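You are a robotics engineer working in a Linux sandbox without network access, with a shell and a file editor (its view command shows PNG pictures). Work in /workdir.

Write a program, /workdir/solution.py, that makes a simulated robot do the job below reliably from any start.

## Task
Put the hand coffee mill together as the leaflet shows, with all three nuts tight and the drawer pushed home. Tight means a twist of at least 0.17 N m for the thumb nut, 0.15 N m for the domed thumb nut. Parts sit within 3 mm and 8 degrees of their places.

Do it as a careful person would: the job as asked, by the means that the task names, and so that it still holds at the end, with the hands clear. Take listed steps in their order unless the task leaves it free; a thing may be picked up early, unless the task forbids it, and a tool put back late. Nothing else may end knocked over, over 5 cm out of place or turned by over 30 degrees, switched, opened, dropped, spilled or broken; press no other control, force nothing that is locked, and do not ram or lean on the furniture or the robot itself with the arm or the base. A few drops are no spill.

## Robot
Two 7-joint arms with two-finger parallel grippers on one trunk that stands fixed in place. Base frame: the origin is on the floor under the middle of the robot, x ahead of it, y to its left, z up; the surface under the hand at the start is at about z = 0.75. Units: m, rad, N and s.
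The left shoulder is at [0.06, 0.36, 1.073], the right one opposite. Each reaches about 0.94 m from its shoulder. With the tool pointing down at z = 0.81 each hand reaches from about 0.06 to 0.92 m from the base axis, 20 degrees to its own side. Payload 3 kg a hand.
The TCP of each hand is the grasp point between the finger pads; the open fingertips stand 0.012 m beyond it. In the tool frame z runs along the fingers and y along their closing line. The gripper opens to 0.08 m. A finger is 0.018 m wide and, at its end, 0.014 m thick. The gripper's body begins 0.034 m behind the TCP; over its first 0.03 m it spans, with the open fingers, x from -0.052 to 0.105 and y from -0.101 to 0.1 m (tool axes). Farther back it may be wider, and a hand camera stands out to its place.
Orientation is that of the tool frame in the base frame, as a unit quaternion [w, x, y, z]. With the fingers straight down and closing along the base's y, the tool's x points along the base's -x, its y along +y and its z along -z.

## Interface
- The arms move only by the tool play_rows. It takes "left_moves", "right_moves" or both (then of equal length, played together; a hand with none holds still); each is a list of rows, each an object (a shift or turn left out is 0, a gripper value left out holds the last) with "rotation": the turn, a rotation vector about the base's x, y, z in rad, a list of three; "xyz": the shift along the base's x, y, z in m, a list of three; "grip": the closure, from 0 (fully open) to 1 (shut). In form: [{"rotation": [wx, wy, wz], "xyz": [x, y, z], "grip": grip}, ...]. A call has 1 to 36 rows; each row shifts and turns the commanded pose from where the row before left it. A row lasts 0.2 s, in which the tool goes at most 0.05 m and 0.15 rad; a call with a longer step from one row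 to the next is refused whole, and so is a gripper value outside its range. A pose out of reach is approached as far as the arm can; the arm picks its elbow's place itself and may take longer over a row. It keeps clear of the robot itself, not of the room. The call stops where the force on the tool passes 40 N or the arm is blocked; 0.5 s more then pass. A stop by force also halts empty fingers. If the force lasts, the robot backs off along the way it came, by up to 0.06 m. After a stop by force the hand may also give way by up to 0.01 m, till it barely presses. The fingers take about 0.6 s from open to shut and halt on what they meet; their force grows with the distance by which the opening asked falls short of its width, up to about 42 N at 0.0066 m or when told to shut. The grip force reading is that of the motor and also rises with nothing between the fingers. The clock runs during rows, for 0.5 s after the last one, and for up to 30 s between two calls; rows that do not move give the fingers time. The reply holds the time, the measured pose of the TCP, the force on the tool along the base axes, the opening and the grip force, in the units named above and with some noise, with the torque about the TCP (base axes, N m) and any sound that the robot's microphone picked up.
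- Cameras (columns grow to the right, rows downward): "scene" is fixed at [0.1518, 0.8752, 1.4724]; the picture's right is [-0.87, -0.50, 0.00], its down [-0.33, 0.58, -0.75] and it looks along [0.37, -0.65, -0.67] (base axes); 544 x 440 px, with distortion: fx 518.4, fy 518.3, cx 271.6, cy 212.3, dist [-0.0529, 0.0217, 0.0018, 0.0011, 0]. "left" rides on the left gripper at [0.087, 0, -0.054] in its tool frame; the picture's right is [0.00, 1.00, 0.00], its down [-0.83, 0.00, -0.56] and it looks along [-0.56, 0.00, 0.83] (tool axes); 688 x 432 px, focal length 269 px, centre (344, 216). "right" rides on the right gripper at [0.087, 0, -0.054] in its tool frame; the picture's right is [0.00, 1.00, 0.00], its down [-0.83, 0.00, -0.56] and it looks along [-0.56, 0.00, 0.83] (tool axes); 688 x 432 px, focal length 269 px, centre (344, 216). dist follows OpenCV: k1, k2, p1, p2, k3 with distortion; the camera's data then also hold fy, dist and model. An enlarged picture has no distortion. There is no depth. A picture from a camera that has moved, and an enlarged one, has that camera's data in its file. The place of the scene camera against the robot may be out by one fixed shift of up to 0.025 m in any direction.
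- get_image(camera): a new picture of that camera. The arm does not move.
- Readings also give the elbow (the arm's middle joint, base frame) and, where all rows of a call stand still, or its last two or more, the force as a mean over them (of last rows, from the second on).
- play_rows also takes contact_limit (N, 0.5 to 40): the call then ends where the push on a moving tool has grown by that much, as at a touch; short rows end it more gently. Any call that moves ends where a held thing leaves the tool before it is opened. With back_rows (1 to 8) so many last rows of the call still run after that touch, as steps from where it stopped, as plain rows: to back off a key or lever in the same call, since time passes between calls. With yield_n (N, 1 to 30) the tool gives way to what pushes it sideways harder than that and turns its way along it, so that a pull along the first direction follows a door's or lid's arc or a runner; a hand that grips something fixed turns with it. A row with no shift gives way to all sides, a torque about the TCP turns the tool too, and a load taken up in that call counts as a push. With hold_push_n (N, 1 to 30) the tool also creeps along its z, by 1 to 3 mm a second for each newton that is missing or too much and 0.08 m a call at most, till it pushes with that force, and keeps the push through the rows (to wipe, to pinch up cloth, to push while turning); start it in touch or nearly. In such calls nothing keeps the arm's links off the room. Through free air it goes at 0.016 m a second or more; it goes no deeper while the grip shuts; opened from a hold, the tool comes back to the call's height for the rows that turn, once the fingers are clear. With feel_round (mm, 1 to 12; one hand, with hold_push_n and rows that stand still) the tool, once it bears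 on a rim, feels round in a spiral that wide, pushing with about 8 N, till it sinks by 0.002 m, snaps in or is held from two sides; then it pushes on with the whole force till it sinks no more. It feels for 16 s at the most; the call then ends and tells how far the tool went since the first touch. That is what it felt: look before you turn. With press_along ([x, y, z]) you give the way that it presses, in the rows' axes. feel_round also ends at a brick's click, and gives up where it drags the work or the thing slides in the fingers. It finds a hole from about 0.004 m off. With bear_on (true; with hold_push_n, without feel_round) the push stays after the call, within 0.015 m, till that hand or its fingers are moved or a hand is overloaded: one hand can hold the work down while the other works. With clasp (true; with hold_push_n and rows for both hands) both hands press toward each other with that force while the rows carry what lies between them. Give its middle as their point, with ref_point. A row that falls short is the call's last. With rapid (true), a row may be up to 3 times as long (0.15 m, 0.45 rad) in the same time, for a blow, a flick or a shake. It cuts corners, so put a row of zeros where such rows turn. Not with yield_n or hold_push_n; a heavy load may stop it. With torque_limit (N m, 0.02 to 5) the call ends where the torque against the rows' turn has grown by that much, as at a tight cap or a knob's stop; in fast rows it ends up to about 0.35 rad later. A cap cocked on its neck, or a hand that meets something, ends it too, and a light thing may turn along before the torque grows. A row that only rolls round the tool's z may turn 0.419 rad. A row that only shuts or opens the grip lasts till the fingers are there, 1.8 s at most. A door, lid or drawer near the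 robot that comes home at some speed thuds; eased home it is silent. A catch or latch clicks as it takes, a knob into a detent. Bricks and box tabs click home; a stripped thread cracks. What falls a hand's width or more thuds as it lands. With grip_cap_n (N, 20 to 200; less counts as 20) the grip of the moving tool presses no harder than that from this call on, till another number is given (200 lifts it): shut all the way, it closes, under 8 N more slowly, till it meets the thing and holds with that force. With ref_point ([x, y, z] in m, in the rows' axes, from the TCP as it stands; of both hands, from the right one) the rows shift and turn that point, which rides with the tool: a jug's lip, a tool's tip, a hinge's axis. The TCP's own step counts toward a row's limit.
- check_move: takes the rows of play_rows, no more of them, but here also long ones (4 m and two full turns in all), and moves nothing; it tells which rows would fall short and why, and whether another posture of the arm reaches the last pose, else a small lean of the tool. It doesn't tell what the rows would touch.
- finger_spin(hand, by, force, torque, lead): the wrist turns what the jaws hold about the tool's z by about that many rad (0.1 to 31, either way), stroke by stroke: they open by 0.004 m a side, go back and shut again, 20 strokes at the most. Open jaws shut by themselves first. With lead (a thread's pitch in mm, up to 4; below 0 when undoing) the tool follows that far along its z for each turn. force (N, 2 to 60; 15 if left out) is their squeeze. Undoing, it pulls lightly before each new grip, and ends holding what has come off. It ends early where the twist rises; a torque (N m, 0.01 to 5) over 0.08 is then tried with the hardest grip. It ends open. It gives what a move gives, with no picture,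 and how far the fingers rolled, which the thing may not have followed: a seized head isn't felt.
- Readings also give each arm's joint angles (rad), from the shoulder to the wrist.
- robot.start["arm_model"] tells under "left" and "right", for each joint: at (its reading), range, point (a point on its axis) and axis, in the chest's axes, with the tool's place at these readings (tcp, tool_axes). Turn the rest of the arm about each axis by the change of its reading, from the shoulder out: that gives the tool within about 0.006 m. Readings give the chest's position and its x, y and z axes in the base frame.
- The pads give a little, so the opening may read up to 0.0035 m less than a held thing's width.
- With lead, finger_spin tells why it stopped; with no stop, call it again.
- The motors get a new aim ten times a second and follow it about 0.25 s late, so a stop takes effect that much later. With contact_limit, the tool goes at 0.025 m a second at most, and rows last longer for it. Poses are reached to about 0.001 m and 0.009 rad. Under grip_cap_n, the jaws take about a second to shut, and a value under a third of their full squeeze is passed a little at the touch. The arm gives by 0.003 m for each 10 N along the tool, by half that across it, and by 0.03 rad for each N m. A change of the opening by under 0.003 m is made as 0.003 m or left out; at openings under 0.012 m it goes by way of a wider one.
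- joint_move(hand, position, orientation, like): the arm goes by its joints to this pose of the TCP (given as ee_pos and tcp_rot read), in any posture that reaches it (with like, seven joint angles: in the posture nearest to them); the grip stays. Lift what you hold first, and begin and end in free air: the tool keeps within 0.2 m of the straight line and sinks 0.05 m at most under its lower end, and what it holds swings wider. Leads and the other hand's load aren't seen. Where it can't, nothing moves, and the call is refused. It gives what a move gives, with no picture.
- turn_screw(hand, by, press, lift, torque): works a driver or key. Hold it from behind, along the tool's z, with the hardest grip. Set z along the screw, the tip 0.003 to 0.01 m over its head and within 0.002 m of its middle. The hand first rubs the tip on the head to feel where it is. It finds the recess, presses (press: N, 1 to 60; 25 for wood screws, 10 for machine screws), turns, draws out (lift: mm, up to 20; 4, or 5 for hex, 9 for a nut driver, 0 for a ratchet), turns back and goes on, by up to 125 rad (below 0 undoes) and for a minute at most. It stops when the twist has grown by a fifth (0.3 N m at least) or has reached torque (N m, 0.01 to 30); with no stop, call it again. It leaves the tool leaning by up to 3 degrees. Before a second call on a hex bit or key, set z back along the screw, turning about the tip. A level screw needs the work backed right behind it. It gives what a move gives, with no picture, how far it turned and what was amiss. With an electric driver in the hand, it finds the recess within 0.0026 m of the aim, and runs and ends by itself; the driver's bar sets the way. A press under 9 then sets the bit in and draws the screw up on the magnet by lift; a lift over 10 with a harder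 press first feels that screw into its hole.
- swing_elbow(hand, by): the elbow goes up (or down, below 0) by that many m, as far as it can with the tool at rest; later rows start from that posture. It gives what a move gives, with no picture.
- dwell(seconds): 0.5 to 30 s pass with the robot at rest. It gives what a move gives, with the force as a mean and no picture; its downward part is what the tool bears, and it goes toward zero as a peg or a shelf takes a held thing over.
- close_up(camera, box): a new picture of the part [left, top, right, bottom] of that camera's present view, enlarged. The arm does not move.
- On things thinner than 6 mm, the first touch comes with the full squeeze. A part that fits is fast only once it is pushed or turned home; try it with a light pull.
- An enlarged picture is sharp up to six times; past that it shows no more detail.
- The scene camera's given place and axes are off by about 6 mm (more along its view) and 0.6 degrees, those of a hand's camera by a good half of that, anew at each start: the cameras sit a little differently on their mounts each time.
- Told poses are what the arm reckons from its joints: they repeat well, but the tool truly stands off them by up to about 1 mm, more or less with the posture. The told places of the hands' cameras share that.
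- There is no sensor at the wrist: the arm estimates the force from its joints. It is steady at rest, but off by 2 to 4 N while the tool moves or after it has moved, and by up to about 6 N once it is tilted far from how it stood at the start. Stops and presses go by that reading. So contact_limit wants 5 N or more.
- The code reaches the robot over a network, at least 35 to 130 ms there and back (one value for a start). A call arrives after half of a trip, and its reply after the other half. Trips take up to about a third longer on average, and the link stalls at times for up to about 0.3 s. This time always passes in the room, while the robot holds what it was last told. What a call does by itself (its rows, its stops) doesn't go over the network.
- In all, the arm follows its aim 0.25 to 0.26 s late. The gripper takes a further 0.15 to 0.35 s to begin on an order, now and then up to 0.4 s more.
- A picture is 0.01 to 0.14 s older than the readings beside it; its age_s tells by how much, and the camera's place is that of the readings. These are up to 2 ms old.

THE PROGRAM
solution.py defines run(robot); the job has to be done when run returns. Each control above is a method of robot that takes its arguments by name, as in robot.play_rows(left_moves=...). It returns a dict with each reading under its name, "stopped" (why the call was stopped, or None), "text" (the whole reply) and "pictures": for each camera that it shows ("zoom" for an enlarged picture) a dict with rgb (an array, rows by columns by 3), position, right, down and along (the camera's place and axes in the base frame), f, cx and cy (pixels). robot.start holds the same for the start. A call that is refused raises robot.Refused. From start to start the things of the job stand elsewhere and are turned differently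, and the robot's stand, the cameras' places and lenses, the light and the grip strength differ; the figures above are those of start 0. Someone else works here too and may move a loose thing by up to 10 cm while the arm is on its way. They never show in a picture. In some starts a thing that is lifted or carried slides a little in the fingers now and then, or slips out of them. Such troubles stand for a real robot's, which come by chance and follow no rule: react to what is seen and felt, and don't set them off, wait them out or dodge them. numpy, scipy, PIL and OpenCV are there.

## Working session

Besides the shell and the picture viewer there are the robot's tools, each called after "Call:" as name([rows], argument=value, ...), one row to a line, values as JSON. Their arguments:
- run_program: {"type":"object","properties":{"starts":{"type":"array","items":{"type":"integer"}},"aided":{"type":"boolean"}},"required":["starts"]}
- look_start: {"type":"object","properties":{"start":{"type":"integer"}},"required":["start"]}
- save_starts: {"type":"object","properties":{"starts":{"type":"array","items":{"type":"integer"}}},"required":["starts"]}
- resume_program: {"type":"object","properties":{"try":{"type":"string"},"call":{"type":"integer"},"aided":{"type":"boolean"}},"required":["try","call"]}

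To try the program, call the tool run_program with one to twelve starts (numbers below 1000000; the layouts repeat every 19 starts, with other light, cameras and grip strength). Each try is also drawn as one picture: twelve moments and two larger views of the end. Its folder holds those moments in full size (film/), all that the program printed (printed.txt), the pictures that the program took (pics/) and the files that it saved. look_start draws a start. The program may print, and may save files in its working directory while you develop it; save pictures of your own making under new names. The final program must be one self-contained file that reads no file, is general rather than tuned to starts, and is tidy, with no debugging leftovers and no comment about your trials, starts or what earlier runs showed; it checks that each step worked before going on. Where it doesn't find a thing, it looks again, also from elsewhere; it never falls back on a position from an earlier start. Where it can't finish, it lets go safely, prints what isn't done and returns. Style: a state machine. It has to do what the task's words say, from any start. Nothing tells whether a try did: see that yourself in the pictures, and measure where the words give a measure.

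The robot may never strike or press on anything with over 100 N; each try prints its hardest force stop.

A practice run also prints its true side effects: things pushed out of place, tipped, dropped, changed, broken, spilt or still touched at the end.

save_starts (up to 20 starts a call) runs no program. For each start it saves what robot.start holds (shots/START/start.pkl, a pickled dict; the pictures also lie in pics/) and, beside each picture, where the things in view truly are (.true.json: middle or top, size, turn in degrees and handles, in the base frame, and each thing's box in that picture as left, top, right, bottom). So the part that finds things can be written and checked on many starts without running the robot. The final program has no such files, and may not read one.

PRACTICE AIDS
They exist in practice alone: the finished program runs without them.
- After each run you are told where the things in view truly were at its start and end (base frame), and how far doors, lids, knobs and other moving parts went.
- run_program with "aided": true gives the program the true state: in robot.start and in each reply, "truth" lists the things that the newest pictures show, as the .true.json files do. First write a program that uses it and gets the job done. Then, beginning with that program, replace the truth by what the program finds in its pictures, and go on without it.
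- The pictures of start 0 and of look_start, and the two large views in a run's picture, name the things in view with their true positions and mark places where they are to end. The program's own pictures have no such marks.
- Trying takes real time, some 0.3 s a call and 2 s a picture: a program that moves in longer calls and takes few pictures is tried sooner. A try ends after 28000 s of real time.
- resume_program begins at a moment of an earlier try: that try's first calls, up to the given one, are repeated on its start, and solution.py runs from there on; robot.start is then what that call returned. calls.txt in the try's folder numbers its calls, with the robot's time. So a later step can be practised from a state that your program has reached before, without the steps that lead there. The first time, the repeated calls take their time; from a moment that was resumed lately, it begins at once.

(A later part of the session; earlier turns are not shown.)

Call:
run_program(starts=[39,40,41,42,43,44], aided=true)

```text
start 39: the program ran to its end; ended at 240 s after 190 calls; force stops 0; side effects: none; picture: runs/018_start39/film.png
truly, at the start (base frame, m): mill case middle [0.762, 0.296, 0.802], turned -173.0 degrees; burr spindle middle [0.595, 0.226, 0.808], turned 99.0 degrees; ring burr middle [0.505, 0.415, 0.765], turned 16.0 degrees; hopper middle [0.659, 0.554, 0.777], turned 93.0 degrees; thrust collar middle [0.67, 0.421, 0.754], turned 147.0 degrees; crank middle [0.773, 0.014, 0.769], turned 175.0 degrees; grounds drawer middle [0.533, 0.049, 0.771], turned 93.0 degrees; thumb nut middle [0.58, 0.327, 0.759], turned 117.0 degrees; thumb nut middle [0.576, 0.43, 0.759], turned 60.0 degrees; domed thumb nut middle [0.565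, 0.161, 0.76], turned -77.0 degrees; vanilla syrup middle [0.678, -0.115, 0.816], turned -84.0 degrees; mint syrup middle [0.608, -0.19, 0.816], turned -87.0 degrees; cherry syrup middle [0.768, -0.195, 0.816], turned -98.0 degrees
truly, at the end (base frame, m): mill case middle [0.762, 0.296, 0.802], turned -173.0 degrees; burr spindle middle [0.595, 0.226, 0.808], turned 99.0 degrees; ring burr middle [0.505, 0.415, 0.765], turned 16.0 degrees; hopper middle [0.659, 0.554, 0.777], turned 93.0 degrees; thrust collar middle [0.67, 0.421, 0.754], turned 147.0 degrees; crank middle [0.773, 0.014, 0.769], turned 175.0 degrees; grounds drawer middle [0.533, 0.049, 0.771], turned 93.0 degrees; thumb nut middle [0.58, 0.327, 0.759], turned 117.0 degrees; thumb nut middle [0.576, 0.43, 0.759], turned 60.0 degrees; domed thumb nut middle [0.565, 0.161, 0.76], turned -77.0 degrees
case: the left arm finds no way
case: the left arm finds no way
case: the left arm finds no way
case: the left arm finds no way
case: the left arm finds no way
case: the left arm finds no way
case: the left arm finds no way
case: the left arm finds no way
case: the left arm finds no way
case: the left arm finds no way
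Not done: case, spindle, ring burr, hopper, first thumb nut, second thumb nut, collar, crank, domed nut, drawer.

start 40: the program ran to its end; ended at 244 s after 188 calls; force stops 0; side effects: none; picture: runs/018_start40/film.png
truly, at the start (base frame, m): mill case middle [0.657, 0.207, 0.802], turned -170.0 degrees; burr spindle middle [0.522, 0.324, 0.808], turned -53.0 degrees; ring burr middle [0.606, 0.408, 0.765], turned 15.0 degrees; hopper middle [0.667, 0.592, 0.777], turned 137.0 degrees; thrust collar middle [0.683, 0.371, 0.754], turned 58.0 degrees; crank middle [0.429, 0.275, 0.769], turned -64.0 degrees; grounds drawer middle [0.849, -0.067, 0.771], turned -55.0 degrees; thumb nut middle [0.673, 0.05, 0.759], turned 152.0 degrees; thumb nut middle [0.471, 0.05, 0.759], turned 157.0 degrees; domed thumb nut middle [0.604, -0.068, 0.76], turned 22.0 degrees; vanilla syrup middle [0.628, -0.165, 0.816], turned -84.0 degrees; mint syrup middle [0.558, -0.24, 0.816], turned -87.0 degrees; cherry syrup middle [0.718, -0.245, 0.816], turned -98.0 degrees; syrup stand middle [0.613, -0.43, 0.767], turned -90.0 degrees
truly, at the end (base frame, m): mill case middle [0.657, 0.207, 0.802], turned -170.0 degrees; burr spindle middle [0.522, 0.324, 0.808], turned -53.0 degrees; ring burr middle [0.606, 0.408, 0.765], turned 15.0 degrees; hopper middle [0.667, 0.592, 0.777], turned 137.0 degrees; thrust collar middle [0.683, 0.371, 0.754], turned 58.0 degrees; crank middle [0.429, 0.275, 0.769], turned -64.0 degrees; grounds drawer middle [0.849, -0.067, 0.771], turned -55.0 degrees; thumb nut middle [0.673, 0.05, 0.759], turned 152.0 degrees; thumb nut middle [0.471, 0.05, 0.759], turned 157.0 degrees; domed thumb nut middle [0.604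, -0.068, 0.76], turned 22.0 degrees
case: the left arm finds no way
case: the left arm finds no way
case: the left arm finds no way
case: the left arm finds no way
case: the left arm finds no way
case: the left arm finds no way
case: the left arm finds no way
case: the left arm finds no way
case: the left arm finds no way
case: the left arm finds no way
Not done: case, spindle, ring burr, hopper, first thumb nut, second thumb nut, collar, crank, domed nut, drawer.

start 41: the program ran to its end; ended at 244 s after 190 calls; force stops 0; side effects: none; picture: runs/018_start41/film.png
truly, at the start (base frame, m): mill case middle [0.664, 0.262, 0.802], turned -85.0 degrees; burr spindle middle [0.655, 0.105, 0.808], turned -68.0 degrees; ring burr middle [0.533, 0.33, 0.765], turned -1.0 degrees; hopper middle [0.692, 0.539, 0.777], turned 176.0 degrees; thrust collar middle [0.766, 0.393, 0.754], turned 95.0 degrees; crank middle [0.72, 0.065, 0.769], turned -95.0 degrees; grounds drawer middle [0.492, 0.065, 0.771], turned -1.0 degrees; thumb nut middle [0.666, -0.007, 0.759], turned 155.0 degrees; thumb nut middle [0.785, 0.035, 0.759], turned 41.0 degrees; domed thumb nut middle [0.573, 0.389, 0.76], turned 84.0 degrees; mint syrup middle [0.558, -0.24, 0.816], turned -87.0 degrees; vanilla syrup middle [0.628, -0.165, 0.816], turned -84.0 degrees; cherry syrup middle [0.718, -0.245, 0.816], turned -98.0 degrees
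truly, at the end (base frame, m): mill case middle [0.664, 0.262, 0.802], turned -85.0 degrees; burr spindle middle [0.655, 0.105, 0.808], turned -68.0 degrees; ring burr middle [0.533, 0.33, 0.765], turned -1.0 degrees; hopper middle [0.692, 0.539, 0.777], turned 176.0 degrees; thrust collar middle [0.766, 0.393, 0.754], turned 95.0 degrees; crank middle [0.72, 0.065, 0.769], turned -95.0 degrees; grounds drawer middle [0.492, 0.065, 0.771], turned -1.0 degrees; thumb nut middle [0.666, -0.007, 0.759], turned 155.0 degrees; thumb nut middle [0.785, 0.035, 0.759], turned 41.0 degrees; domed thumb nut middle [0.573, 0.389, 0.76], turned 84.0 degrees
case: the left arm finds no way
case: the left arm finds no way
case: the left arm finds no way
case: the left arm finds no way
case: the left arm finds no way
case: the left arm finds no way
case: the left arm finds no way
case: the left arm finds no way
case: the left arm finds no way
case: the left arm finds no way
Not done: case, spindle, ring burr, hopper, first thumb nut, second thumb nut, collar, crank, domed nut, drawer.

start 42: the program ran to its end; ended at 249 s after 189 calls; force stops 0; side effects: none; picture: runs/018_start42/film.png
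truly, at the start (base frame, m): mill case middle [0.695, 0.292, 0.802], turned 57.0 degrees; burr spindle middle [0.626, 0.599, 0.808], turned 93.0 degrees; ring burr middle [0.5, 0.31, 0.765], turned -161.0 degrees; hopper middle [0.429, 0.484, 0.777], turned 103.0 degrees; thrust collar middle [0.529, 0.22, 0.754], turned -83.0 degrees; crank middle [0.621, 0.076, 0.769], turned 99.0 degrees; grounds drawer middle [0.472, 0.026, 0.771], turned 129.0 degrees; thumb nut middle [0.775, 0.089, 0.759], turned -76.0 degrees; thumb nut middle [0.725, 0.097, 0.759], turned 93.0 degrees; domed thumb nut middle [0.464, 0.207, 0.76], turned -128.0 degrees; vanilla syrup middle [0.628, -0.165, 0.816], turned -84.0 degrees; mint syrup middle [0.558, -0.24, 0.816], turned -87.0 degrees; cherry syrup middle [0.718, -0.245, 0.816], turned -98.0 degrees
truly, at the end (base frame, m): mill case middle [0.695, 0.292, 0.802], turned 57.0 degrees; burr spindle middle [0.626, 0.599, 0.808], turned 93.0 degrees; ring burr middle [0.5, 0.31, 0.765], turned -161.0 degrees; hopper middle [0.429, 0.484, 0.777], turned 103.0 degrees; thrust collar middle [0.529, 0.22, 0.754], turned -83.0 degrees; crank middle [0.621, 0.076, 0.769], turned 99.0 degrees; grounds drawer middle [0.472, 0.026, 0.771], turned 129.0 degrees; thumb nut middle [0.775, 0.089, 0.759], turned -76.0 degrees; thumb nut middle [0.725, 0.097, 0.759], turned 93.0 degrees; domed thumb nut middle [0.464, 0.207, 0.76], turned -128.0 degrees
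case: the left arm finds no way
case: the left arm finds no way
case: the left arm finds no way
case: the left arm finds no way
case: the left arm finds no way
case: the left arm finds no way
case: the left arm finds no way
case: the left arm finds no way
case: the left arm finds no way
case: the left arm finds no way
Not done: case, spindle, ring burr, hopper, first thumb nut, second thumb nut, collar, crank, domed nut, drawer.

start 43: the program ran to its end; ended at 249 s after 190 calls; force stops 0; side effects: none; picture: runs/018_start43/film.png
truly, at the start (base frame, m): mill case middle [0.617, 0.328, 0.802], turned 152.0 degrees; burr spindle middle [0.708, 0.544, 0.808], turned -82.0 degrees; ring burr middle [0.615, 0.507, 0.765], turned -117.0 degrees; hopper middle [0.535, 0.667, 0.777], turned -180.0 degrees; thrust collar middle [0.528, 0.469, 0.754], turned 42.0 degrees; crank middle [0.655, -0.032, 0.769], turned 22.0 degrees; grounds drawer middle [0.574, 0.121, 0.771], turned 131.0 degrees; thumb nut middle [0.709, 0.171, 0.759], turned -158.0 degrees; thumb nut middle [0.709, 0.039, 0.759], turned -53.0 degrees; domed thumb nut middle [0.452, 0.155, 0.76], turned -129.0 degrees; vanilla syrup middle [0.578, -0.115, 0.816], turned -84.0 degrees; mint syrup middle [0.508, -0.19, 0.816], turned -87.0 degrees; cherry syrup middle [0.668, -0.195, 0.816], turned -98.0 degrees
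truly, at the end (base frame, m): mill case middle [0.617, 0.328, 0.802], turned 152.0 degrees; burr spindle middle [0.708, 0.544, 0.808], turned -82.0 degrees; ring burr middle [0.615, 0.507, 0.765], turned -117.0 degrees; hopper middle [0.535, 0.667, 0.777], turned -180.0 degrees; thrust collar middle [0.528, 0.469, 0.754], turned 42.0 degrees; crank middle [0.655, -0.032, 0.769], turned 22.0 degrees; grounds drawer middle [0.574, 0.121, 0.771], turned 131.0 degrees; thumb nut middle [0.709, 0.171, 0.759], turned -158.0 degrees; thumb nut middle [0.709, 0.039, 0.759], turned -53.0 degrees; domed thumb nut middle [0.452, 0.155, 0.76], turned -129.0 degrees; syrup stand middle [0.563, -0.38, 0.767], turned -90.0 degrees
case: the left arm finds no way
case: the left arm finds no way
case: the left arm finds no way
case: the left arm finds no way
case: the left arm finds no way
case: the left arm finds no way
case: the left arm finds no way
case: the left arm finds no way
case: the left arm finds no way
case: the left arm finds no way
Not done: case, spindle, ring burr, hopper, first thumb nut, second thumb nut, collar, crank, domed nut, drawer.

start 44: the program ran to its end; ended at 245 s after 188 calls; force stops 0; side effects: none; picture: runs/018_start44/film.png
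truly, at the start (base frame, m): mill case middle [0.637, 0.263, 0.802], turned 174.0 degrees; burr spindle middle [0.763, 0.351, 0.808], turned 81.0 degrees; ring burr middle [0.601, 0.442, 0.765], turned 147.0 degrees; hopper middle [0.658, 0.597, 0.777], turned 120.0 degrees; thrust collar middle [0.51, 0.36, 0.754], turned 87.0 degrees; crank middle [0.706, 0.038, 0.769], turned 77.0 degrees; grounds drawer middle [0.356, 0.166, 0.771], turned -57.0 degrees; thumb nut middle [0.427, 0.376, 0.759], turned 166.0 degrees; thumb nut middle [0.593, 0.109, 0.759], turned 106.0 degrees; domed thumb nut middle [0.483, 0.093, 0.76], turned -20.0 degrees; vanilla syrup middle [0.628, -0.165, 0.816], turned -84.0 degrees; mint syrup middle [0.558, -0.24, 0.816], turned -87.0 degrees; cherry syrup middle [0.718, -0.245, 0.816], turned -98.0 degrees
truly, at the end (base frame, m): mill case middle [0.637, 0.263, 0.802], turned 174.0 degrees; burr spindle middle [0.763, 0.351, 0.808], turned 81.0 degrees; ring burr middle [0.601, 0.442, 0.765], turned 147.0 degrees; hopper middle [0.658, 0.597, 0.777], turned 120.0 degrees; thrust collar middle [0.51, 0.36, 0.754], turned 87.0 degrees; crank middle [0.706, 0.038, 0.769], turned 77.0 degrees; grounds drawer middle [0.356, 0.166, 0.771], turned -57.0 degrees; thumb nut middle [0.427, 0.376, 0.759], turned 166.0 degrees; thumb nut middle [0.593, 0.109, 0.759], turned 106.0 degrees; domed thumb nut middle [0.483, 0.093, 0.76], turned -20.0 degrees
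case: the left arm finds no way
case: the left arm finds no way
case: the left arm finds no way
case: the left arm finds no way
case: the left arm finds no way
case: the left arm finds no way
case: the left arm finds no way
case: the left arm finds no way
case: the left arm finds no way
case: the left arm finds no way
Not done: case, spindle, ring burr, hopper, first thumb nut, second thumb nut, collar, crank, domed nut, drawer.
```

```bash
cd /workdir; ls dev; wc -l dev/*.py; cat runs/018_start39/log.txt | head -80
```

```text
a_geom.py
b_fit.py
build.sh
c_parts.py
d_arm.py
dim2.py
dim3.py
dimfit.py
e_find.py
f_plan.py
g_crew.py
h_job.py
lay.py
lib0.py
mont.py
mosaic.py
mount0.npy
off.py
rect.py
sv.py
t1.py
t2.py
t3.py
t4.py
t5.py
t6.py
x1.py
x2.py
x3.py
x4.py
x5.py
z_debug.py
   220 dev/a_geom.py
   178 dev/b_fit.py
   175 dev/c_parts.py
   292 dev/d_arm.py
    92 dev/dim2.py
    36 dev/dim3.py
    75 dev/dimfit.py
   156 dev/e_find.py
   405 dev/f_plan.py
   298 dev/g_crew.py
   366 dev/h_job.py
    30 dev/lay.py
    50 dev/lib0.py
    13 dev/mont.py
    14 dev/mosaic.py
    26 dev/off.py
    40 dev/rect.py
     8 dev/sv.py
    17 dev/t1.py
    23 dev/t2.py
    26 dev/t3.py
    22 dev/t4.py
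    16 dev/t5.py
    30 dev/t6.py
   105 dev/x1.py
    23 dev/x2.py
    47 dev/x3.py
    16 dev/x4.py
    16 dev/x5.py
    87 dev/z_debug.py
  2902 total
   0.0 c0 SURVEY case
   5.6 c2    call swing_elbow 1.2s None  q [0.05, -0.86, -0.26, 2.58, -0.2, 1.41, -0.09]
  24.7 c18    call joint_move 1.1s None  q [0.49, 0.14, 0.05, 1.75, 0.23, 1.65, 0.51]
  24.7 c18   SETBACK the left arm finds no way
  24.7 c18 RECOVER case
  24.7 c18 PLAN case
  24.7 c18 SURVEY case
  31.6 c22    call swing_elbow 0.9s None  q [0.0, 0.46, -0.37, 1.31, -0.0, 1.83, -0.37]
  34.1 c25    call swing_elbow 0.9s None  q [-0.06, 0.31, -0.42, 1.55, -0.09, 1.72, -0.48]
  46.9 c36    call joint_move 0.9s None  q [0.54, 0.14, -0.0, 1.75, 0.23, 1.66, 0.51]
  46.9 c36   SETBACK the left arm finds no way
  46.9 c36 RECOVER case
  46.9 c36 PLAN case
  46.9 c36 SURVEY case
  52.0 c38    call swing_elbow 0.9s None  q [0.03, 0.22, -0.38, 1.66, -0.08, 1.72, -0.36]
  54.3 c41    call swing_elbow 0.9s None  q [-0.01, 0.47, -0.36, 1.3, 0.0, 1.83, -0.37]
  57.0 c44    call swing_elbow 0.9s None  q [-0.06, 0.3, -0.42, 1.55, -0.09, 1.72, -0.48]
  70.1 c55    call joint_move 0.9s None  q [0.52, 0.14, 0.01, 1.75, 0.23, 1.66, 0.51]
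  70.1 c55   SETBACK the left arm finds no way
  70.1 c55 RECOVER case
  70.1 c55 PLAN case
  70.1 c55 SURVEY case
  75.2 c57    call swing_elbow 0.9s None  q [0.02, 0.22, -0.37, 1.66, -0.08, 1.71, -0.35]
  77.5 c60    call swing_elbow 0.9s None  q [-0.01, 0.46, -0.35, 1.31, -0.0, 1.83, -0.37]
  80.1 c63    call swing_elbow 1.0s None  q [-0.07, 0.31, -0.4, 1.54, -0.09, 1.73, -0.48]
  93.7 c74    call joint_move 0.9s None  q [0.51, 0.14, 0.03, 1.75, 0.22, 1.65, 0.51]
  93.7 c74   SETBACK the left arm finds no way
  93.7 c74 RECOVER case
  93.7 c74 PLAN case
  93.7 c74 SURVEY case
  98.8 c76    call swing_elbow 0.9s None  q [0.01, 0.22, -0.36, 1.66, -0.08, 1.72, -0.35]
 101.1 c79    call swing_elbow 0.9s None  q [0.01, 0.47, -0.39, 1.31, 0.01, 1.83, -0.38]
 103.6 c82    call swing_elbow 0.8s None  q [-0.04, 0.31, -0.45, 1.55, -0.08, 1.72, -0.49]
 116.7 c93    call joint_move 1.0s None  q [0.55, 0.13, -0.01, 1.76, 0.23, 1.65, 0.5]
 116.7 c93   SETBACK the left arm finds no way
 116.7 c93 RECOVER case
 116.7 c93 PLAN case
 116.7 c93 SURVEY case
 121.7 c95    call swing_elbow 0.8s None  q [0.04, 0.22, -0.39, 1.66, -0.08, 1.71, -0.35]
 124.0 c98    call swing_elbow 0.8s None  q [0.0, 0.47, -0.37, 1.31, 0.0, 1.83, -0.37]
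 126.6 c101    call swing_elbow 0.9s None  q [-0.05, 0.3, -0.42, 1.55, -0.09, 1.72, -0.48]
 139.5 c112    call joint_move 0.8s None  q [0.53, 0.14, 0.0, 1.75, 0.23, 1.66, 0.51]
 139.5 c112   SETBACK the left arm finds no way
 139.5 c112 RECOVER case
 139.5 c112 PLAN case
 139.5 c112 SURVEY case
 144.6 c114    call swing_elbow 0.9s None  q [0.03, 0.21, -0.38, 1.66, -0.08, 1.71, -0.35]
 146.9 c117    call swing_elbow 0.9s None  q [-0.01, 0.47, -0.36, 1.3, 0.0, 1.83, -0.37]
 149.7 c120    call swing_elbow 0.9s None  q [-0.06, 0.31, -0.41, 1.54, -0.09, 1.73, -0.48]
 162.9 c131    call joint_move 0.9s None  q [0.53, 0.14, 0.0, 1.75, 0.23, 1.65, 0.5]
 162.9 c131   SETBACK the left arm finds no way
 162.9 c131 RECOVER case
 162.9 c131 PLAN case
 162.9 c131 SURVEY case
 168.2 c133    call swing_elbow 0.8s None  q [0.03, 0.22, -0.38, 1.66, -0.08, 1.72, -0.35]
 170.5 c136    call swing_elbow 0.8s None  q [-0.01, 0.46, -0.36, 1.31, -0.01, 1.83, -0.37]
 173.3 c139    call swing_elbow 0.9s None  q [-0.07, 0.3, -0.41, 1.55, -0.09, 1.72, -0.48]
 186.3 c150    call joint_move 0.9s None  q [0.52, 0.14, 0.02, 1.75, 0.23, 1.65, 0.51]
 186.3 c150   SETBACK the left arm finds no way
 186.3 c150 RECOVER case
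 186.3 c150 PLAN case
 186.3 c150 SURVEY case
 191.4 c152    call swing_elbow 0.9s None  q [0.02, 0.21, -0.37, 1.66, -0.08, 1.71, -0.35]
 193.8 c155    call swing_elbow 0.9s None  q [0.01, 0.47, -0.39, 1.3, 0.01, 1.83, -0.37]
 196.7 c158    call swing_elbow 0.9s None  q [-0.04, 0.31, -0.44, 1.55, -0.08, 1.72, -0.49]
 210.1 c169    call joint_move 0.9s None  q [0.55, 0.14, -0.02, 1.76, 0.23, 1.65, 0.5]
 210.1 c169   SETBACK the left arm finds no way
 210.1 c169 RECOVER case
 210.1 c169 PLAN case
 210.1 c169 SURVEY case
 215.3 c171    call swing_elbow 0.9s None  q [0.05, 0.22, -0.39, 1.66, -0.08, 1.72, -0.35]
 217.8 c174    call swing_elbow 0.9s None  q [0.0, 0.47, -0.37, 1.31, 0.0, 1.83, -0.37]
 220.5 c177    call swing_elbow 0.9s None  q [-0.05, 0.31, -0.42, 1.55, -0.09, 1.72, -0.48]
 233.7 c188    call joint_move 0.9s None  q [0.54, 0.14, -0.0, 1.75, 0.23, 1.65, 0.51]
 233.7 c188   SETBACK the left arm finds no way
 233.7 c188 RECOVER case
 233.7 c188 PLAN case
 233.7 c188 LEAVE case
 239.8 c190    call swing_elbow 1.7s None  q [-0.42, -0.69, -0.12, 2.5, -0.09, 1.33, -0.5]
 239.8 c190 END cpu 4
```

```bash
cd /workdir; cat dev/a_geom.py dev/d_arm.py
```

```text
import math
from collections import Counter, namedtuple
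from contextlib import suppress
from dataclasses import dataclass
from enum import Enum, auto
from functools import cached_property
from itertools import islice, product

import cv2
import numpy as np
from scipy.spatial import ConvexHull, cKDTree
from scipy.spatial.transform import Rotation

MM = 1e-3
X, Y, Z = np.eye(3)
TABLE = 0.75


class Setback(Exception):
    """A step did not go as planned."""


# --------------------------------------------------------------------------- poses

def turn(vector):
    return cv2.Rodrigues(np.asarray(vector, float))[0]


def turn_between(start, end):
    """The rotation vector, in the outer axes, that takes one orientation to another."""
    return Rotation.from_matrix(end[:3, :3] @ start[:3, :3].T).as_rotvec()


def pose(position=(0, 0, 0), rotation=None, yaw=0.0):
    result = np.eye(4)
    result[:3, :3] = turn(Z * yaw) if rotation is None else rotation
    result[:3, 3] = position
    return result


def inverse(frame):
    return pose(-frame[:3, :3].T @ frame[:3, 3], frame[:3, :3].T)


def carry(frame, points):
    return np.asarray(points) @ frame[:3, :3].T + frame[:3, 3]


def nudged(frame, step):
    """The frame shifted by step[:3] and turned about its origin by step[3:], in the outer axes."""
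    return pose(frame[:3, 3] + step[:3], turn(step[3:]) @ frame[:3, :3])


def shifted(frame, shift):
    return pose(frame[:3, 3] + shift, frame[:3, :3])


def apart(one, other):
    return np.linalg.norm(one[:3, 3] - other[:3, 3])


def yaw_of(frame):
    return math.atan2(frame[1, 0], frame[0, 0])


def tilt_of(frame):
    return math.acos(np.clip(frame[2, 2], -1, 1))


def wrap(angle, period=2 * math.pi):
    return (angle + period / 2) % period - period / 2


def level(angle):
    return np.array([math.cos(angle), math.sin(angle), 0])


def unit(vector):
    return vector / np.maximum(np.linalg.norm(vector, axis=-1, keepdims=True), 1e-12)


# --------------------------------------------------------------------------- shapes

class Shape:
    """A rigid thing made of turned and box-shaped solids, with the edges that a camera sees of it.

    Measures are given in mm and kept in m.
    """

    def __init__(self, spacing=1.0):
        self.spacing = spacing * MM
        self.points, self.tangents = np.zeros((0, 3)), np.zeros((0, 3))
        self.lathes, self.boxes = [], []

    def _add(self, points, tangents):
        self.points = np.vstack([self.points, points])
        self.tangents = np.vstack([self.tangents, np.broadcast_to(tangents, points.shape)])
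        return self

    def _shares(self, length, least=2):
        count = max(least, int(length / self.spacing))
        return (np.arange(count) + 0.5) / count

    def _ring(self, radius, height):
        angle = 2 * math.pi * self._shares(2 * math.pi * radius, 12)
        out = np.stack([np.cos(angle), np.sin(angle), 0 * angle], 1)
        return out * radius + Z * height, np.cross(Z, out)

    def line(self, *corners):
        for a, b in zip(np.array(corners[:-1]) * MM, np.array(corners[1:]) * MM):
            self._add(a + np.outer(self._shares(np.linalg.norm(b - a)), b - a), unit(b - a))
        return self

    def circle(self, radius, at):
        points, tangents = self._ring(radius * MM, 0)
        return self._add(points + np.array(at) * MM, tangents)

    def box(self, xs, ys, zs, edges=True):
        self.boxes.append(np.sort([xs, ys, zs]).T * MM)
        if edges:
            for z in zs:
                self.line(*[(xs[i], ys[j], z) for i, j in ((0, 0), (0, 1), (1, 1), (1, 0), (0, 0))])
            for x in xs:
                for y in ys:
                    self.line((x, y, zs[0]), (x, y, zs[1]))
        return self

    def lathe(self, profile, at=(0, 0, 0), rotation=None, soft=()):
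        """A turned solid from its (radius, height) corners; the soft ones show only in outline."""
        frame = pose(np.array(at) * MM, rotation)
        profile = np.array(profile) * MM
        self.lathes.append((frame, profile, soft))
        for i, (radius, height) in enumerate(profile):
            closes = i == len(profile) - 1 and np.allclose(profile[0], profile[-1])
            if radius > 0 and i not in soft and not closes:
                points, tangents = self._ring(radius, height)
                self._add(carry(frame, points), tangents @ frame[:3, :3].T)
        return self

    def _outlines(self, eye):
        """Where the sight lines from the eye graze the turned solids."""
        for frame, profile, soft in self.lathes:
            e = carry(inverse(frame), eye)
            far, bearing = max(math.hypot(e[0], e[1]), 1e-9), math.atan2(e[1], e[0])
            rise, flare = np.diff(profile[:, 1]), np.diff(profile[:, 0])
            for (r, z), dr, dz in zip(profile, flare, rise):
                cosine = (r + dr / dz * (e[2] - z)) / far if abs(dz) > 0.4 * MM else 2
                for angle in (bearing + s * math.acos(cosine) for s in (-1, 1) if abs(cosine) < 1):
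                    along = level(angle) * dr + Z * dz
                    points = level(angle) * r + Z * z + np.outer(self._shares(math.hypot(dr, dz), 1), along)
                    yield carry(frame, points), np.tile(frame[:3, :3] @ unit(along), (len(points), 1))
            for i in soft:
                points, tangents = self._ring(*profile[i])
                out, sight = np.cross(tangents, Z), e - points
                before, after = (((out * rise[k] - Z * flare[k]) * sight).sum(1) for k in (i - 1, i))
                grazed = before * after < 0
                yield carry(frame, points[grazed]), tangents[grazed] @ frame[:3, :3].T

    @cached_property
    def cloud(self):
        """Points all over the surface, for keeping clear of it."""
        gap, patches = 3 * max(self.spacing, 1.6 * MM), []
        for low, high in self.boxes:
            ticks = [np.linspace(a, b, 2 + int((b - a) / gap)) for a, b in zip(low, high)]
            grid = np.stack(np.meshgrid(*ticks), -1).reshape(-1, 3)
            patches.append(grid[((grid == low) | (grid == high)).any(1)])
        for frame, profile, _ in self.lathes:
            for a, b in zip(profile[:-1], profile[1:]):
                for radius, height in np.linspace(a, b, 2 + int(np.linalg.norm(b - a) / gap))[1:]:
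                    angle = np.linspace(0, 2 * math.pi, 6 + int(2 * math.pi * radius / gap), endpoint=False)
                    ring = np.stack([radius * np.cos(angle), radius * np.sin(angle), height + 0 * angle], 1)
                    patches.append(carry(frame, ring))
        return np.vstack(patches)

    @cached_property
    def bounds(self):
        return np.array([self.cloud.min(0), self.cloud.max(0)])

    def hides(self, points, eye):
        """Which of the points this shape hides from the eye."""
        middle, radius = self.bounds.mean(0), np.linalg.norm(np.ptp(self.bounds, axis=0)) / 2
        hidden = np.linalg.norm(np.cross(unit(eye - points), middle - eye), axis=1) < radius
        if hidden.any():
            hidden[hidden] = self._blocks(points[hidden], eye)
        return hidden

    def _blocks(self, points, eye):
        skin = 0.6 * MM
        ways = unit(eye - points)
        reach = np.linalg.norm(eye - points, axis=1)
        hidden = np.zeros(len(points), bool)
        with np.errstate(divide="ignore", invalid="ignore"):
            for low, high in self.boxes:
                a, b = (low + 0.05 * MM - points) / ways, (high - 0.05 * MM - points) / ways
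                enter, leave = np.minimum(a, b).max(1), np.maximum(a, b).min(1)
                hidden |= (leave > np.maximum(enter, skin)) & (enter < reach)
            for frame, profile, _ in self.lathes:
                o, d = carry(inverse(frame), points), ways @ frame[:3, :3]
                oo, od, dd = ((u[:, :2] * v[:, :2]).sum(1) for u, v in ((o, o), (o, d), (d, d)))
                for (r0, z0), (r1, z1) in zip(profile[:-1], profile[1:]):
                    if abs(z1 - z0) < 1e-6:
                        t = (z0 - o[:, 2]) / d[:, 2]
                        r = np.sqrt(oo + 2 * t * od + t * t * dd)
                        hidden |= (t > skin) & (t < reach) & ((r - r0) * (r - r1) < 0)
                        continue
                    slope = (r1 - r0) / (z1 - z0)
                    r, dr = r0 + slope * (o[:, 2] - z0), slope * d[:, 2]
                    a, b, c = dd - dr * dr, od - r * dr, oo - r * r
                    root = np.sqrt(b * b - a * c)
                    for t in ((-b - root) / a, (-b + root) / a):
                        z = o[:, 2] + t * d[:, 2]
                        hidden |= (t > skin) & (t < reach) & ((z - z0) * (z - z1) < 0)
        return hidden

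    def edges(self, eye):
        """The edge points that are seen from the eye, with their directions."""
        found = [(self.points, self.tangents), *self._outlines(eye)]
        points, tangents = (np.vstack(column) for column in zip(*found))
        seen = ~self.hides(points, eye)
        return points[seen], tangents[seen]


# --------------------------------------------------------------------------- the arms

DOWN = np.diag([-1.0, 1.0, -1.0])
CAMERA = pose((0.0866, 0, -0.0539), turn(-Y * 0.5975) @ turn(Z * math.pi / 2))
SPAN = 0.08                 # the widest opening
TOUCH = 8                   # the push, in N, at which a guarded move stops

# The hand as boxes (lowest corner, highest corner) in the tool's axes, and the wrist behind it as a rod.
BODY = np.array([[(-22, -101, -60), (22, 101, -34)], [(-32, -104, -125), (32, 104, -60)],
                 [(-52, -25, -90), (-22, 25, -45)]]) * MM
CAMERA_BOXES = np.array([[(70, -16, -72), (106, 16, -35)], [(22, -8, -100), (70, 8, -62)]]) * MM
HULL = np.vstack([BODY, CAMERA_BOXES])
HULL_CORNERS = np.vstack([list(product(*box.T)) for box in HULL])
FINGER = np.array([[(-9.3, 0, -6.6), (9.3, 14.5, 12)], [(-10.5, 7, -16), (10.5, 21, -6.6)],
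                   [(-10.8, 12, -34), (10.8, 28, -16)]]) * MM
WRIST = (-0.15 * Z, -0.23 * Z, 0.052)


class Dropped(Setback):
    """What the hand held has left it."""


def stance(position, heading, lean=0.0):
    """A tool pose with a level closing line. With heading 0 the camera is on the robot's side of the hand;
    a lean above 0 raises the camera."""
    return pose(position, turn(Z * heading) @ turn(Y * lean) @ DOWN)


def heading_of(tool):
    return math.atan2(-tool[0, 1], tool[1, 1])


def tip_drop(lean):
    """How far the lowest corner of a finger lies under the TCP."""
    return (12 * math.cos(lean) + 8 * abs(math.sin(lean))) * MM


def finger_boxes(opening):
    finger = FINGER + Y * opening / 2
    return np.vstack([finger, np.sort(finger * (1, -1, 1), axis=1)])


def boxes_shape(boxes):
    shape = Shape(3.0)
    for box in boxes:
        shape.box(*box.T / MM, edges=False)
    return shape


def gap_to_boxes(points, boxes, enough=0.03):
    """The least distance from any of the points to any of the boxes, up to enough; below 0 inside one."""
    points = points[((points > boxes[:, 0].min(0) - enough) & (points < boxes[:, 1].max(0) + enough)).all(1)]
    for low, high in boxes:
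        out = np.maximum(low - points, points - high)
        inmost = np.maximum(np.maximum(out[:, 0], out[:, 1]), out[:, 2])
        near = inmost < enough
        gaps = np.linalg.norm(np.maximum(out[near], 0), axis=1) + np.minimum(inmost[near], 0)
        enough = gaps.min(initial=enough)
    return enough


def gap_to_rod(points, a, b, radius):
    share = np.clip((points - a) @ (b - a) / ((b - a) @ (b - a)), 0, 1)
    return np.linalg.norm(points - a - np.outer(share, b - a), axis=1).min(initial=1.0) - radius


def room(tool, opening, cloud, finger_weight=3):
    """How near the hand comes to the table and to a cloud; a gap at the fingers counts for more."""
    cloud = cloud[cloud[:, 2] > min(tool[2, 3], carry(tool, HULL_CORNERS)[:, 2].min()) - 0.045]
    cloud = carry(inverse(tool), cloud[((cloud - carry(tool, -0.1 * Z)) ** 2).sum(1) < 0.22 ** 2])
    return min(finger_weight * gap_to_boxes(cloud, finger_boxes(opening)), gap_to_boxes(cloud, HULL),
               gap_to_rod(cloud, *WRIST), carry(tool, HULL_CORNERS)[:, 2].min() - TABLE)


def between(start, end, swing=None, stride=0.04):
    """Poses along a straight way, the last of them its end; swing is the change of heading."""
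    if swing is None:
        swing = wrap(heading_of(end) - heading_of(start))
    shift, rest = end[:3, 3] - start[:3, 3], turn_between(start, turn(-Z * swing) @ end[:3, :3])
    count = math.ceil(max(np.linalg.norm(shift) / stride, (abs(swing) + np.linalg.norm(rest)) / 0.135, 1))
    return [pose(start[:3, 3] + s * shift, turn(Z * s * swing) @ turn(s * rest) @ start[:3, :3])
            for s in np.arange(1, count + 1) / count]


class Arm:
    """One arm: its readings, its joints' geometry, its camera, and the calls that move it."""

    def __init__(self, robot, side):
        self.robot, self.side = robot, side
        self.reading = robot.start
        model = robot.start["arm_model"][side]
        chest = pose(robot.start["chest position"], np.array(robot.start["chest axes"]).T)
        self.rest, self.limits = np.array(model["at"]), np.array(model["range"])
        self.pivots, self.axes = carry(chest, model["point"]), unit(np.array(model["axis"]) @ chest[:3, :3].T)
        self.handed = np.sign(self.axes[0, 2])      # the two arms are mirror images
        self.tool_at_rest = self.tool
        self.mount = np.eye(4)          # the camera's true pose in the axes of its told pose
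        self.calibrated = False
        self.white = self.view(robot.start["pictures"][side]).white

    # ---- readings

    def read(self, name):
        return np.array(self.reading[f"{self.side}_{name}"])

    @property
    def tool(self):
        w, x, y, z = self.read("tcp_rot")
        return pose(self.read("ee_pos"), Rotation.from_quat([x, y, z, w]).as_matrix())

    @property
    def joints(self):
        return self.read("joint angles")

    @property
    def opening(self):
        return float(self.read("opening"))

    # ---- geometry

    def links(self, joints):
        """The tool's pose, and each joint's place and axis, at these angles."""
        rotation, shift, pivots, axes = np.eye(3), np.zeros(3), [], []
        for pivot, axis, angle in zip(self.pivots, self.axes, joints - self.rest):
            pivots.append(rotation @ pivot + shift)
            axes.append(rotation @ axis)
            rotation = rotation @ turn(axis * angle)
            shift = pivots[-1] - rotation @ pivot
        return pose(shift, rotation) @ self.tool_at_rest, np.array(pivots), np.array(axes)

    def bearing(self, position):
        x, y, _ = position - self.pivots[0]
        return math.atan2(y, x)

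    def slack(self, joints):
        """How far the joints are from their limits, and the elbow from being straight."""
        return min((joints - self.limits[:, 0]).min(), (self.limits[:, 1] - joints).min(), joints[3] - 0.5)

    def _approach(self, target, joints, upright=0.0):
        """The joint angles one least step nearer to a tool pose, and how far off the tool was before it."""
        tool, pivots, axes = self.links(joints)
        error = np.r_[target[:3, 3] - tool[:3, 3], 0.3 * turn_between(tool, target)]
        jacobian = np.vstack([np.cross(axes, tool[:3, 3] - pivots).T, 0.3 * axes.T])
        wish = -upright * joints * (np.arange(7) == 2)
        step = wish + jacobian.T @ np.linalg.solve(jacobian @ jacobian.T + 1e-5 * np.eye(6), error - jacobian @ wish)
        return joints + step / max(1, np.abs(step).max() / 0.5), np.linalg.norm(error)

    def solve(self, target):
        """Joint angles for a tool pose, elbow up and well inside the limits; None if there are none."""
        wrist = carry(target, -0.207 * Z)
        if np.linalg.norm(wrist - self.pivots[0]) > 0.81:
            return None
        bearing, middle = self.bearing(wrist), self.limits[6].mean()
        joints = np.array([self.handed * bearing, 0.2, 0, 2.0, 0, 1.0, self.handed * (bearing - heading_of(target))])
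        for count in range(16):
            joints, error = self._approach(target, joints, 0.5)
            if count > 2 and error < 0.5 * MM:
                joints[6] = middle + wrap(joints[6] - middle)
                return joints if self.slack(joints) > 0.2 and abs(joints[4]) < 1.7 else None
        return None

    def track(self, poses):
        """The joint angles that the arm will take along these poses; None if it cannot follow them freely."""
        joints, track = self.joints, []
        least = min(0.06, self.slack(joints) - 0.02)
        for target in poses:
            for _ in range(3):
                joints, error = self._approach(target, joints)
            if error > 2 * MM or self.slack(joints) < least:
                return None
            track.append(joints)
        return track

    def forearm(self, joints):
        """The forearm as rods (one end, other end, radius); it meets the wrist from one side."""
        _, pivots, axes = self.links(joints)
        wrist, back, side = pivots[4], -self.handed * axes[4], self.handed * axes[5]
        return [(wrist, wrist + 0.08 * side, 0.052), (wrist + 0.085 * side, wrist + 0.06 * side + 0.2 * back, 0.042),
                (wrist + 0.23 * back, pivots[3], 0.066)]

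    def forearm_room(self, joints, cloud):
        cloud = cloud[cloud[:, 2] > TABLE + 0.04][::3]
        return min(min(gap_to_rod(cloud, a, b, radius), min(a[2], b[2]) - radius - TABLE - 0.04)
                   for a, b, radius in self.forearm(joints))

    def cloud(self, tool, joints, opening):
        """Points over the hand, the wrist and the forearm."""
        ball = unit(np.array([way for way in product((-2, -1, 0, 1, 2), repeat=3) if max(np.abs(way)) == 2]))
        rods = [(carry(tool, WRIST[0]), carry(tool, WRIST[1]), WRIST[2]), *self.forearm(joints)]
        balls = [centre + radius * ball for a, b, radius in rods for centre in np.linspace(a, b, 5)]
        return np.vstack([carry(tool, boxes_shape([*finger_boxes(opening), *HULL]).cloud), *balls])

    # ---- calls

    def call(self, name, **arguments):
        try:
            reply = getattr(self.robot, name)(**arguments)
        except self.robot.Refused as refusal:
            raise Setback(f"{name} was refused: {refusal}")
        if f"{self.side}_ee_pos" in reply:
            self.reading = reply
        if "left the tool" in (reply.get("stopped") or ""):
            raise Dropped("the part slipped out of the fingers")
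        return reply

    def play(self, rows, guard=None):
        """Plays rows. With a guard (N) a touch ends them quietly; otherwise any stop is a setback."""
        options = {"contact_limit": guard} if guard else {}
        for first in range(0, len(rows), 36):
            stopped = self.call("play_rows", **{f"{self.side}_moves": rows[first:first + 36]}, **options)["stopped"]
            if stopped and guard:
                return
            if stopped:
                raise Setback(f"the {self.side} arm was stopped: {stopped}")

    def follow(self, poses, opening=None, guard=None):
        poses = [self.tool, *poses]
        rows = [{"xyz": (b[:3, 3] - a[:3, 3]).tolist(), "rotation": turn_between(a, b).tolist()}
                for a, b in zip(poses[:-1], poses[1:])]
        if opening is not None:
            rows[len(rows) // 3].update(self.grip_row(opening))
        self.play(rows, guard)

    def go(self, target):
        self.follow(between(self.tool, target, stride=0.02))

    def shift(self, shift):
        self.go(shifted(self.tool, shift))

    def settle(self, target):
        """Goes to a pose nearby and takes up what the arm falls short of it."""
        for _ in range(3):
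            if apart(self.tool, target) > 0.25 * MM or np.linalg.norm(turn_between(self.tool, target)) > 0.005:
                self.go(target)

    def feel(self, target, guard=TOUCH):
        """Goes slowly to a pose, or till it touches something; returns how far it fell short."""
        way = unit(target[:3, 3] - self.tool[:3, 3])
        self.follow(between(self.tool, target, stride=5 * MM), guard=guard)
        return (target[:3, 3] - self.tool[:3, 3]) @ way

    def swing_to(self, target, joints):
        x, y, z, w = Rotation.from_matrix(target[:3, :3]).as_quat().tolist()
        self.call("joint_move", hand=self.side, position=target[:3, 3].tolist(), orientation=[w, x, y, z],
                  like=joints.tolist())

    def raise_elbow(self):
        if abs(self.joints[2]) > 0.35:
            self.call("swing_elbow", hand=self.side, by=0.3)

    def stroke_rows(self, sweep, width, opening):
        """Rows that grip a knurled head, turn it clockwise, let go and turn back."""
        count = math.ceil(sweep / 0.38)
        there, back = ([{"rotation": [0, 0, way * sweep / count]}] * count for way in (-1, 1))
        return [self.grip_row(width - 3 * MM), *there, self.grip_row(opening), *back]

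    def twist(self, sweep, torque):
        """One stroke on a knurled head that ends where the twist reaches a torque; whether it did."""
        reply = self.call("finger_spin", hand=self.side, by=min(sweep, 1.1), torque=torque, lead=PITCH / MM)
        if reply["stopped"] and "torque asked" not in reply["stopped"]:
            raise Setback(f"the stroke was stopped: {reply['stopped']}")
        return bool(reply["stopped"])

    @staticmethod
    def grip_row(opening):
        return {"grip": float(np.clip(1 - opening / SPAN, 0, 1))}

    def grip(self, opening):
        self.play([self.grip_row(opening)])

    def look(self, points=None):
        """A picture of the hand's camera, enlarged round the points if there are any."""
        if points is None:
            picture = self.call("get_image", camera=self.side)["pictures"][self.side]
        else:
            lens = self.robot.start["pictures"][self.side]
            size = np.array(lens["rgb"].shape[1::-1])
            seen = carry(inverse(self.tool @ CAMERA @ self.mount), points)
            pixels = [lens["cx"], lens["cy"]] + lens["f"] * seen[:, :2] / np.maximum(seen[:, 2:], 0.01)
            pixels = np.clip(pixels, 0, size)
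            half = size / 2 * np.clip((np.ptp(pixels, axis=0) / size).max(), 1 / 6, 0.99)
            middle = np.clip((pixels.min(0) + pixels.max(0)) / 2, half, size - half)
            box = [int(round(edge)) for edge in (*(middle - half), *(middle + half))]
            picture = self.call("close_up", camera=self.side, box=box)["pictures"]["zoom"]
        return self.view(picture)

    def view(self, picture):
        view = View(picture, self.mount)
        view.screens = [(boxes_shape([*finger_boxes(self.opening), BODY[0]]), self.tool)]
        return view
```

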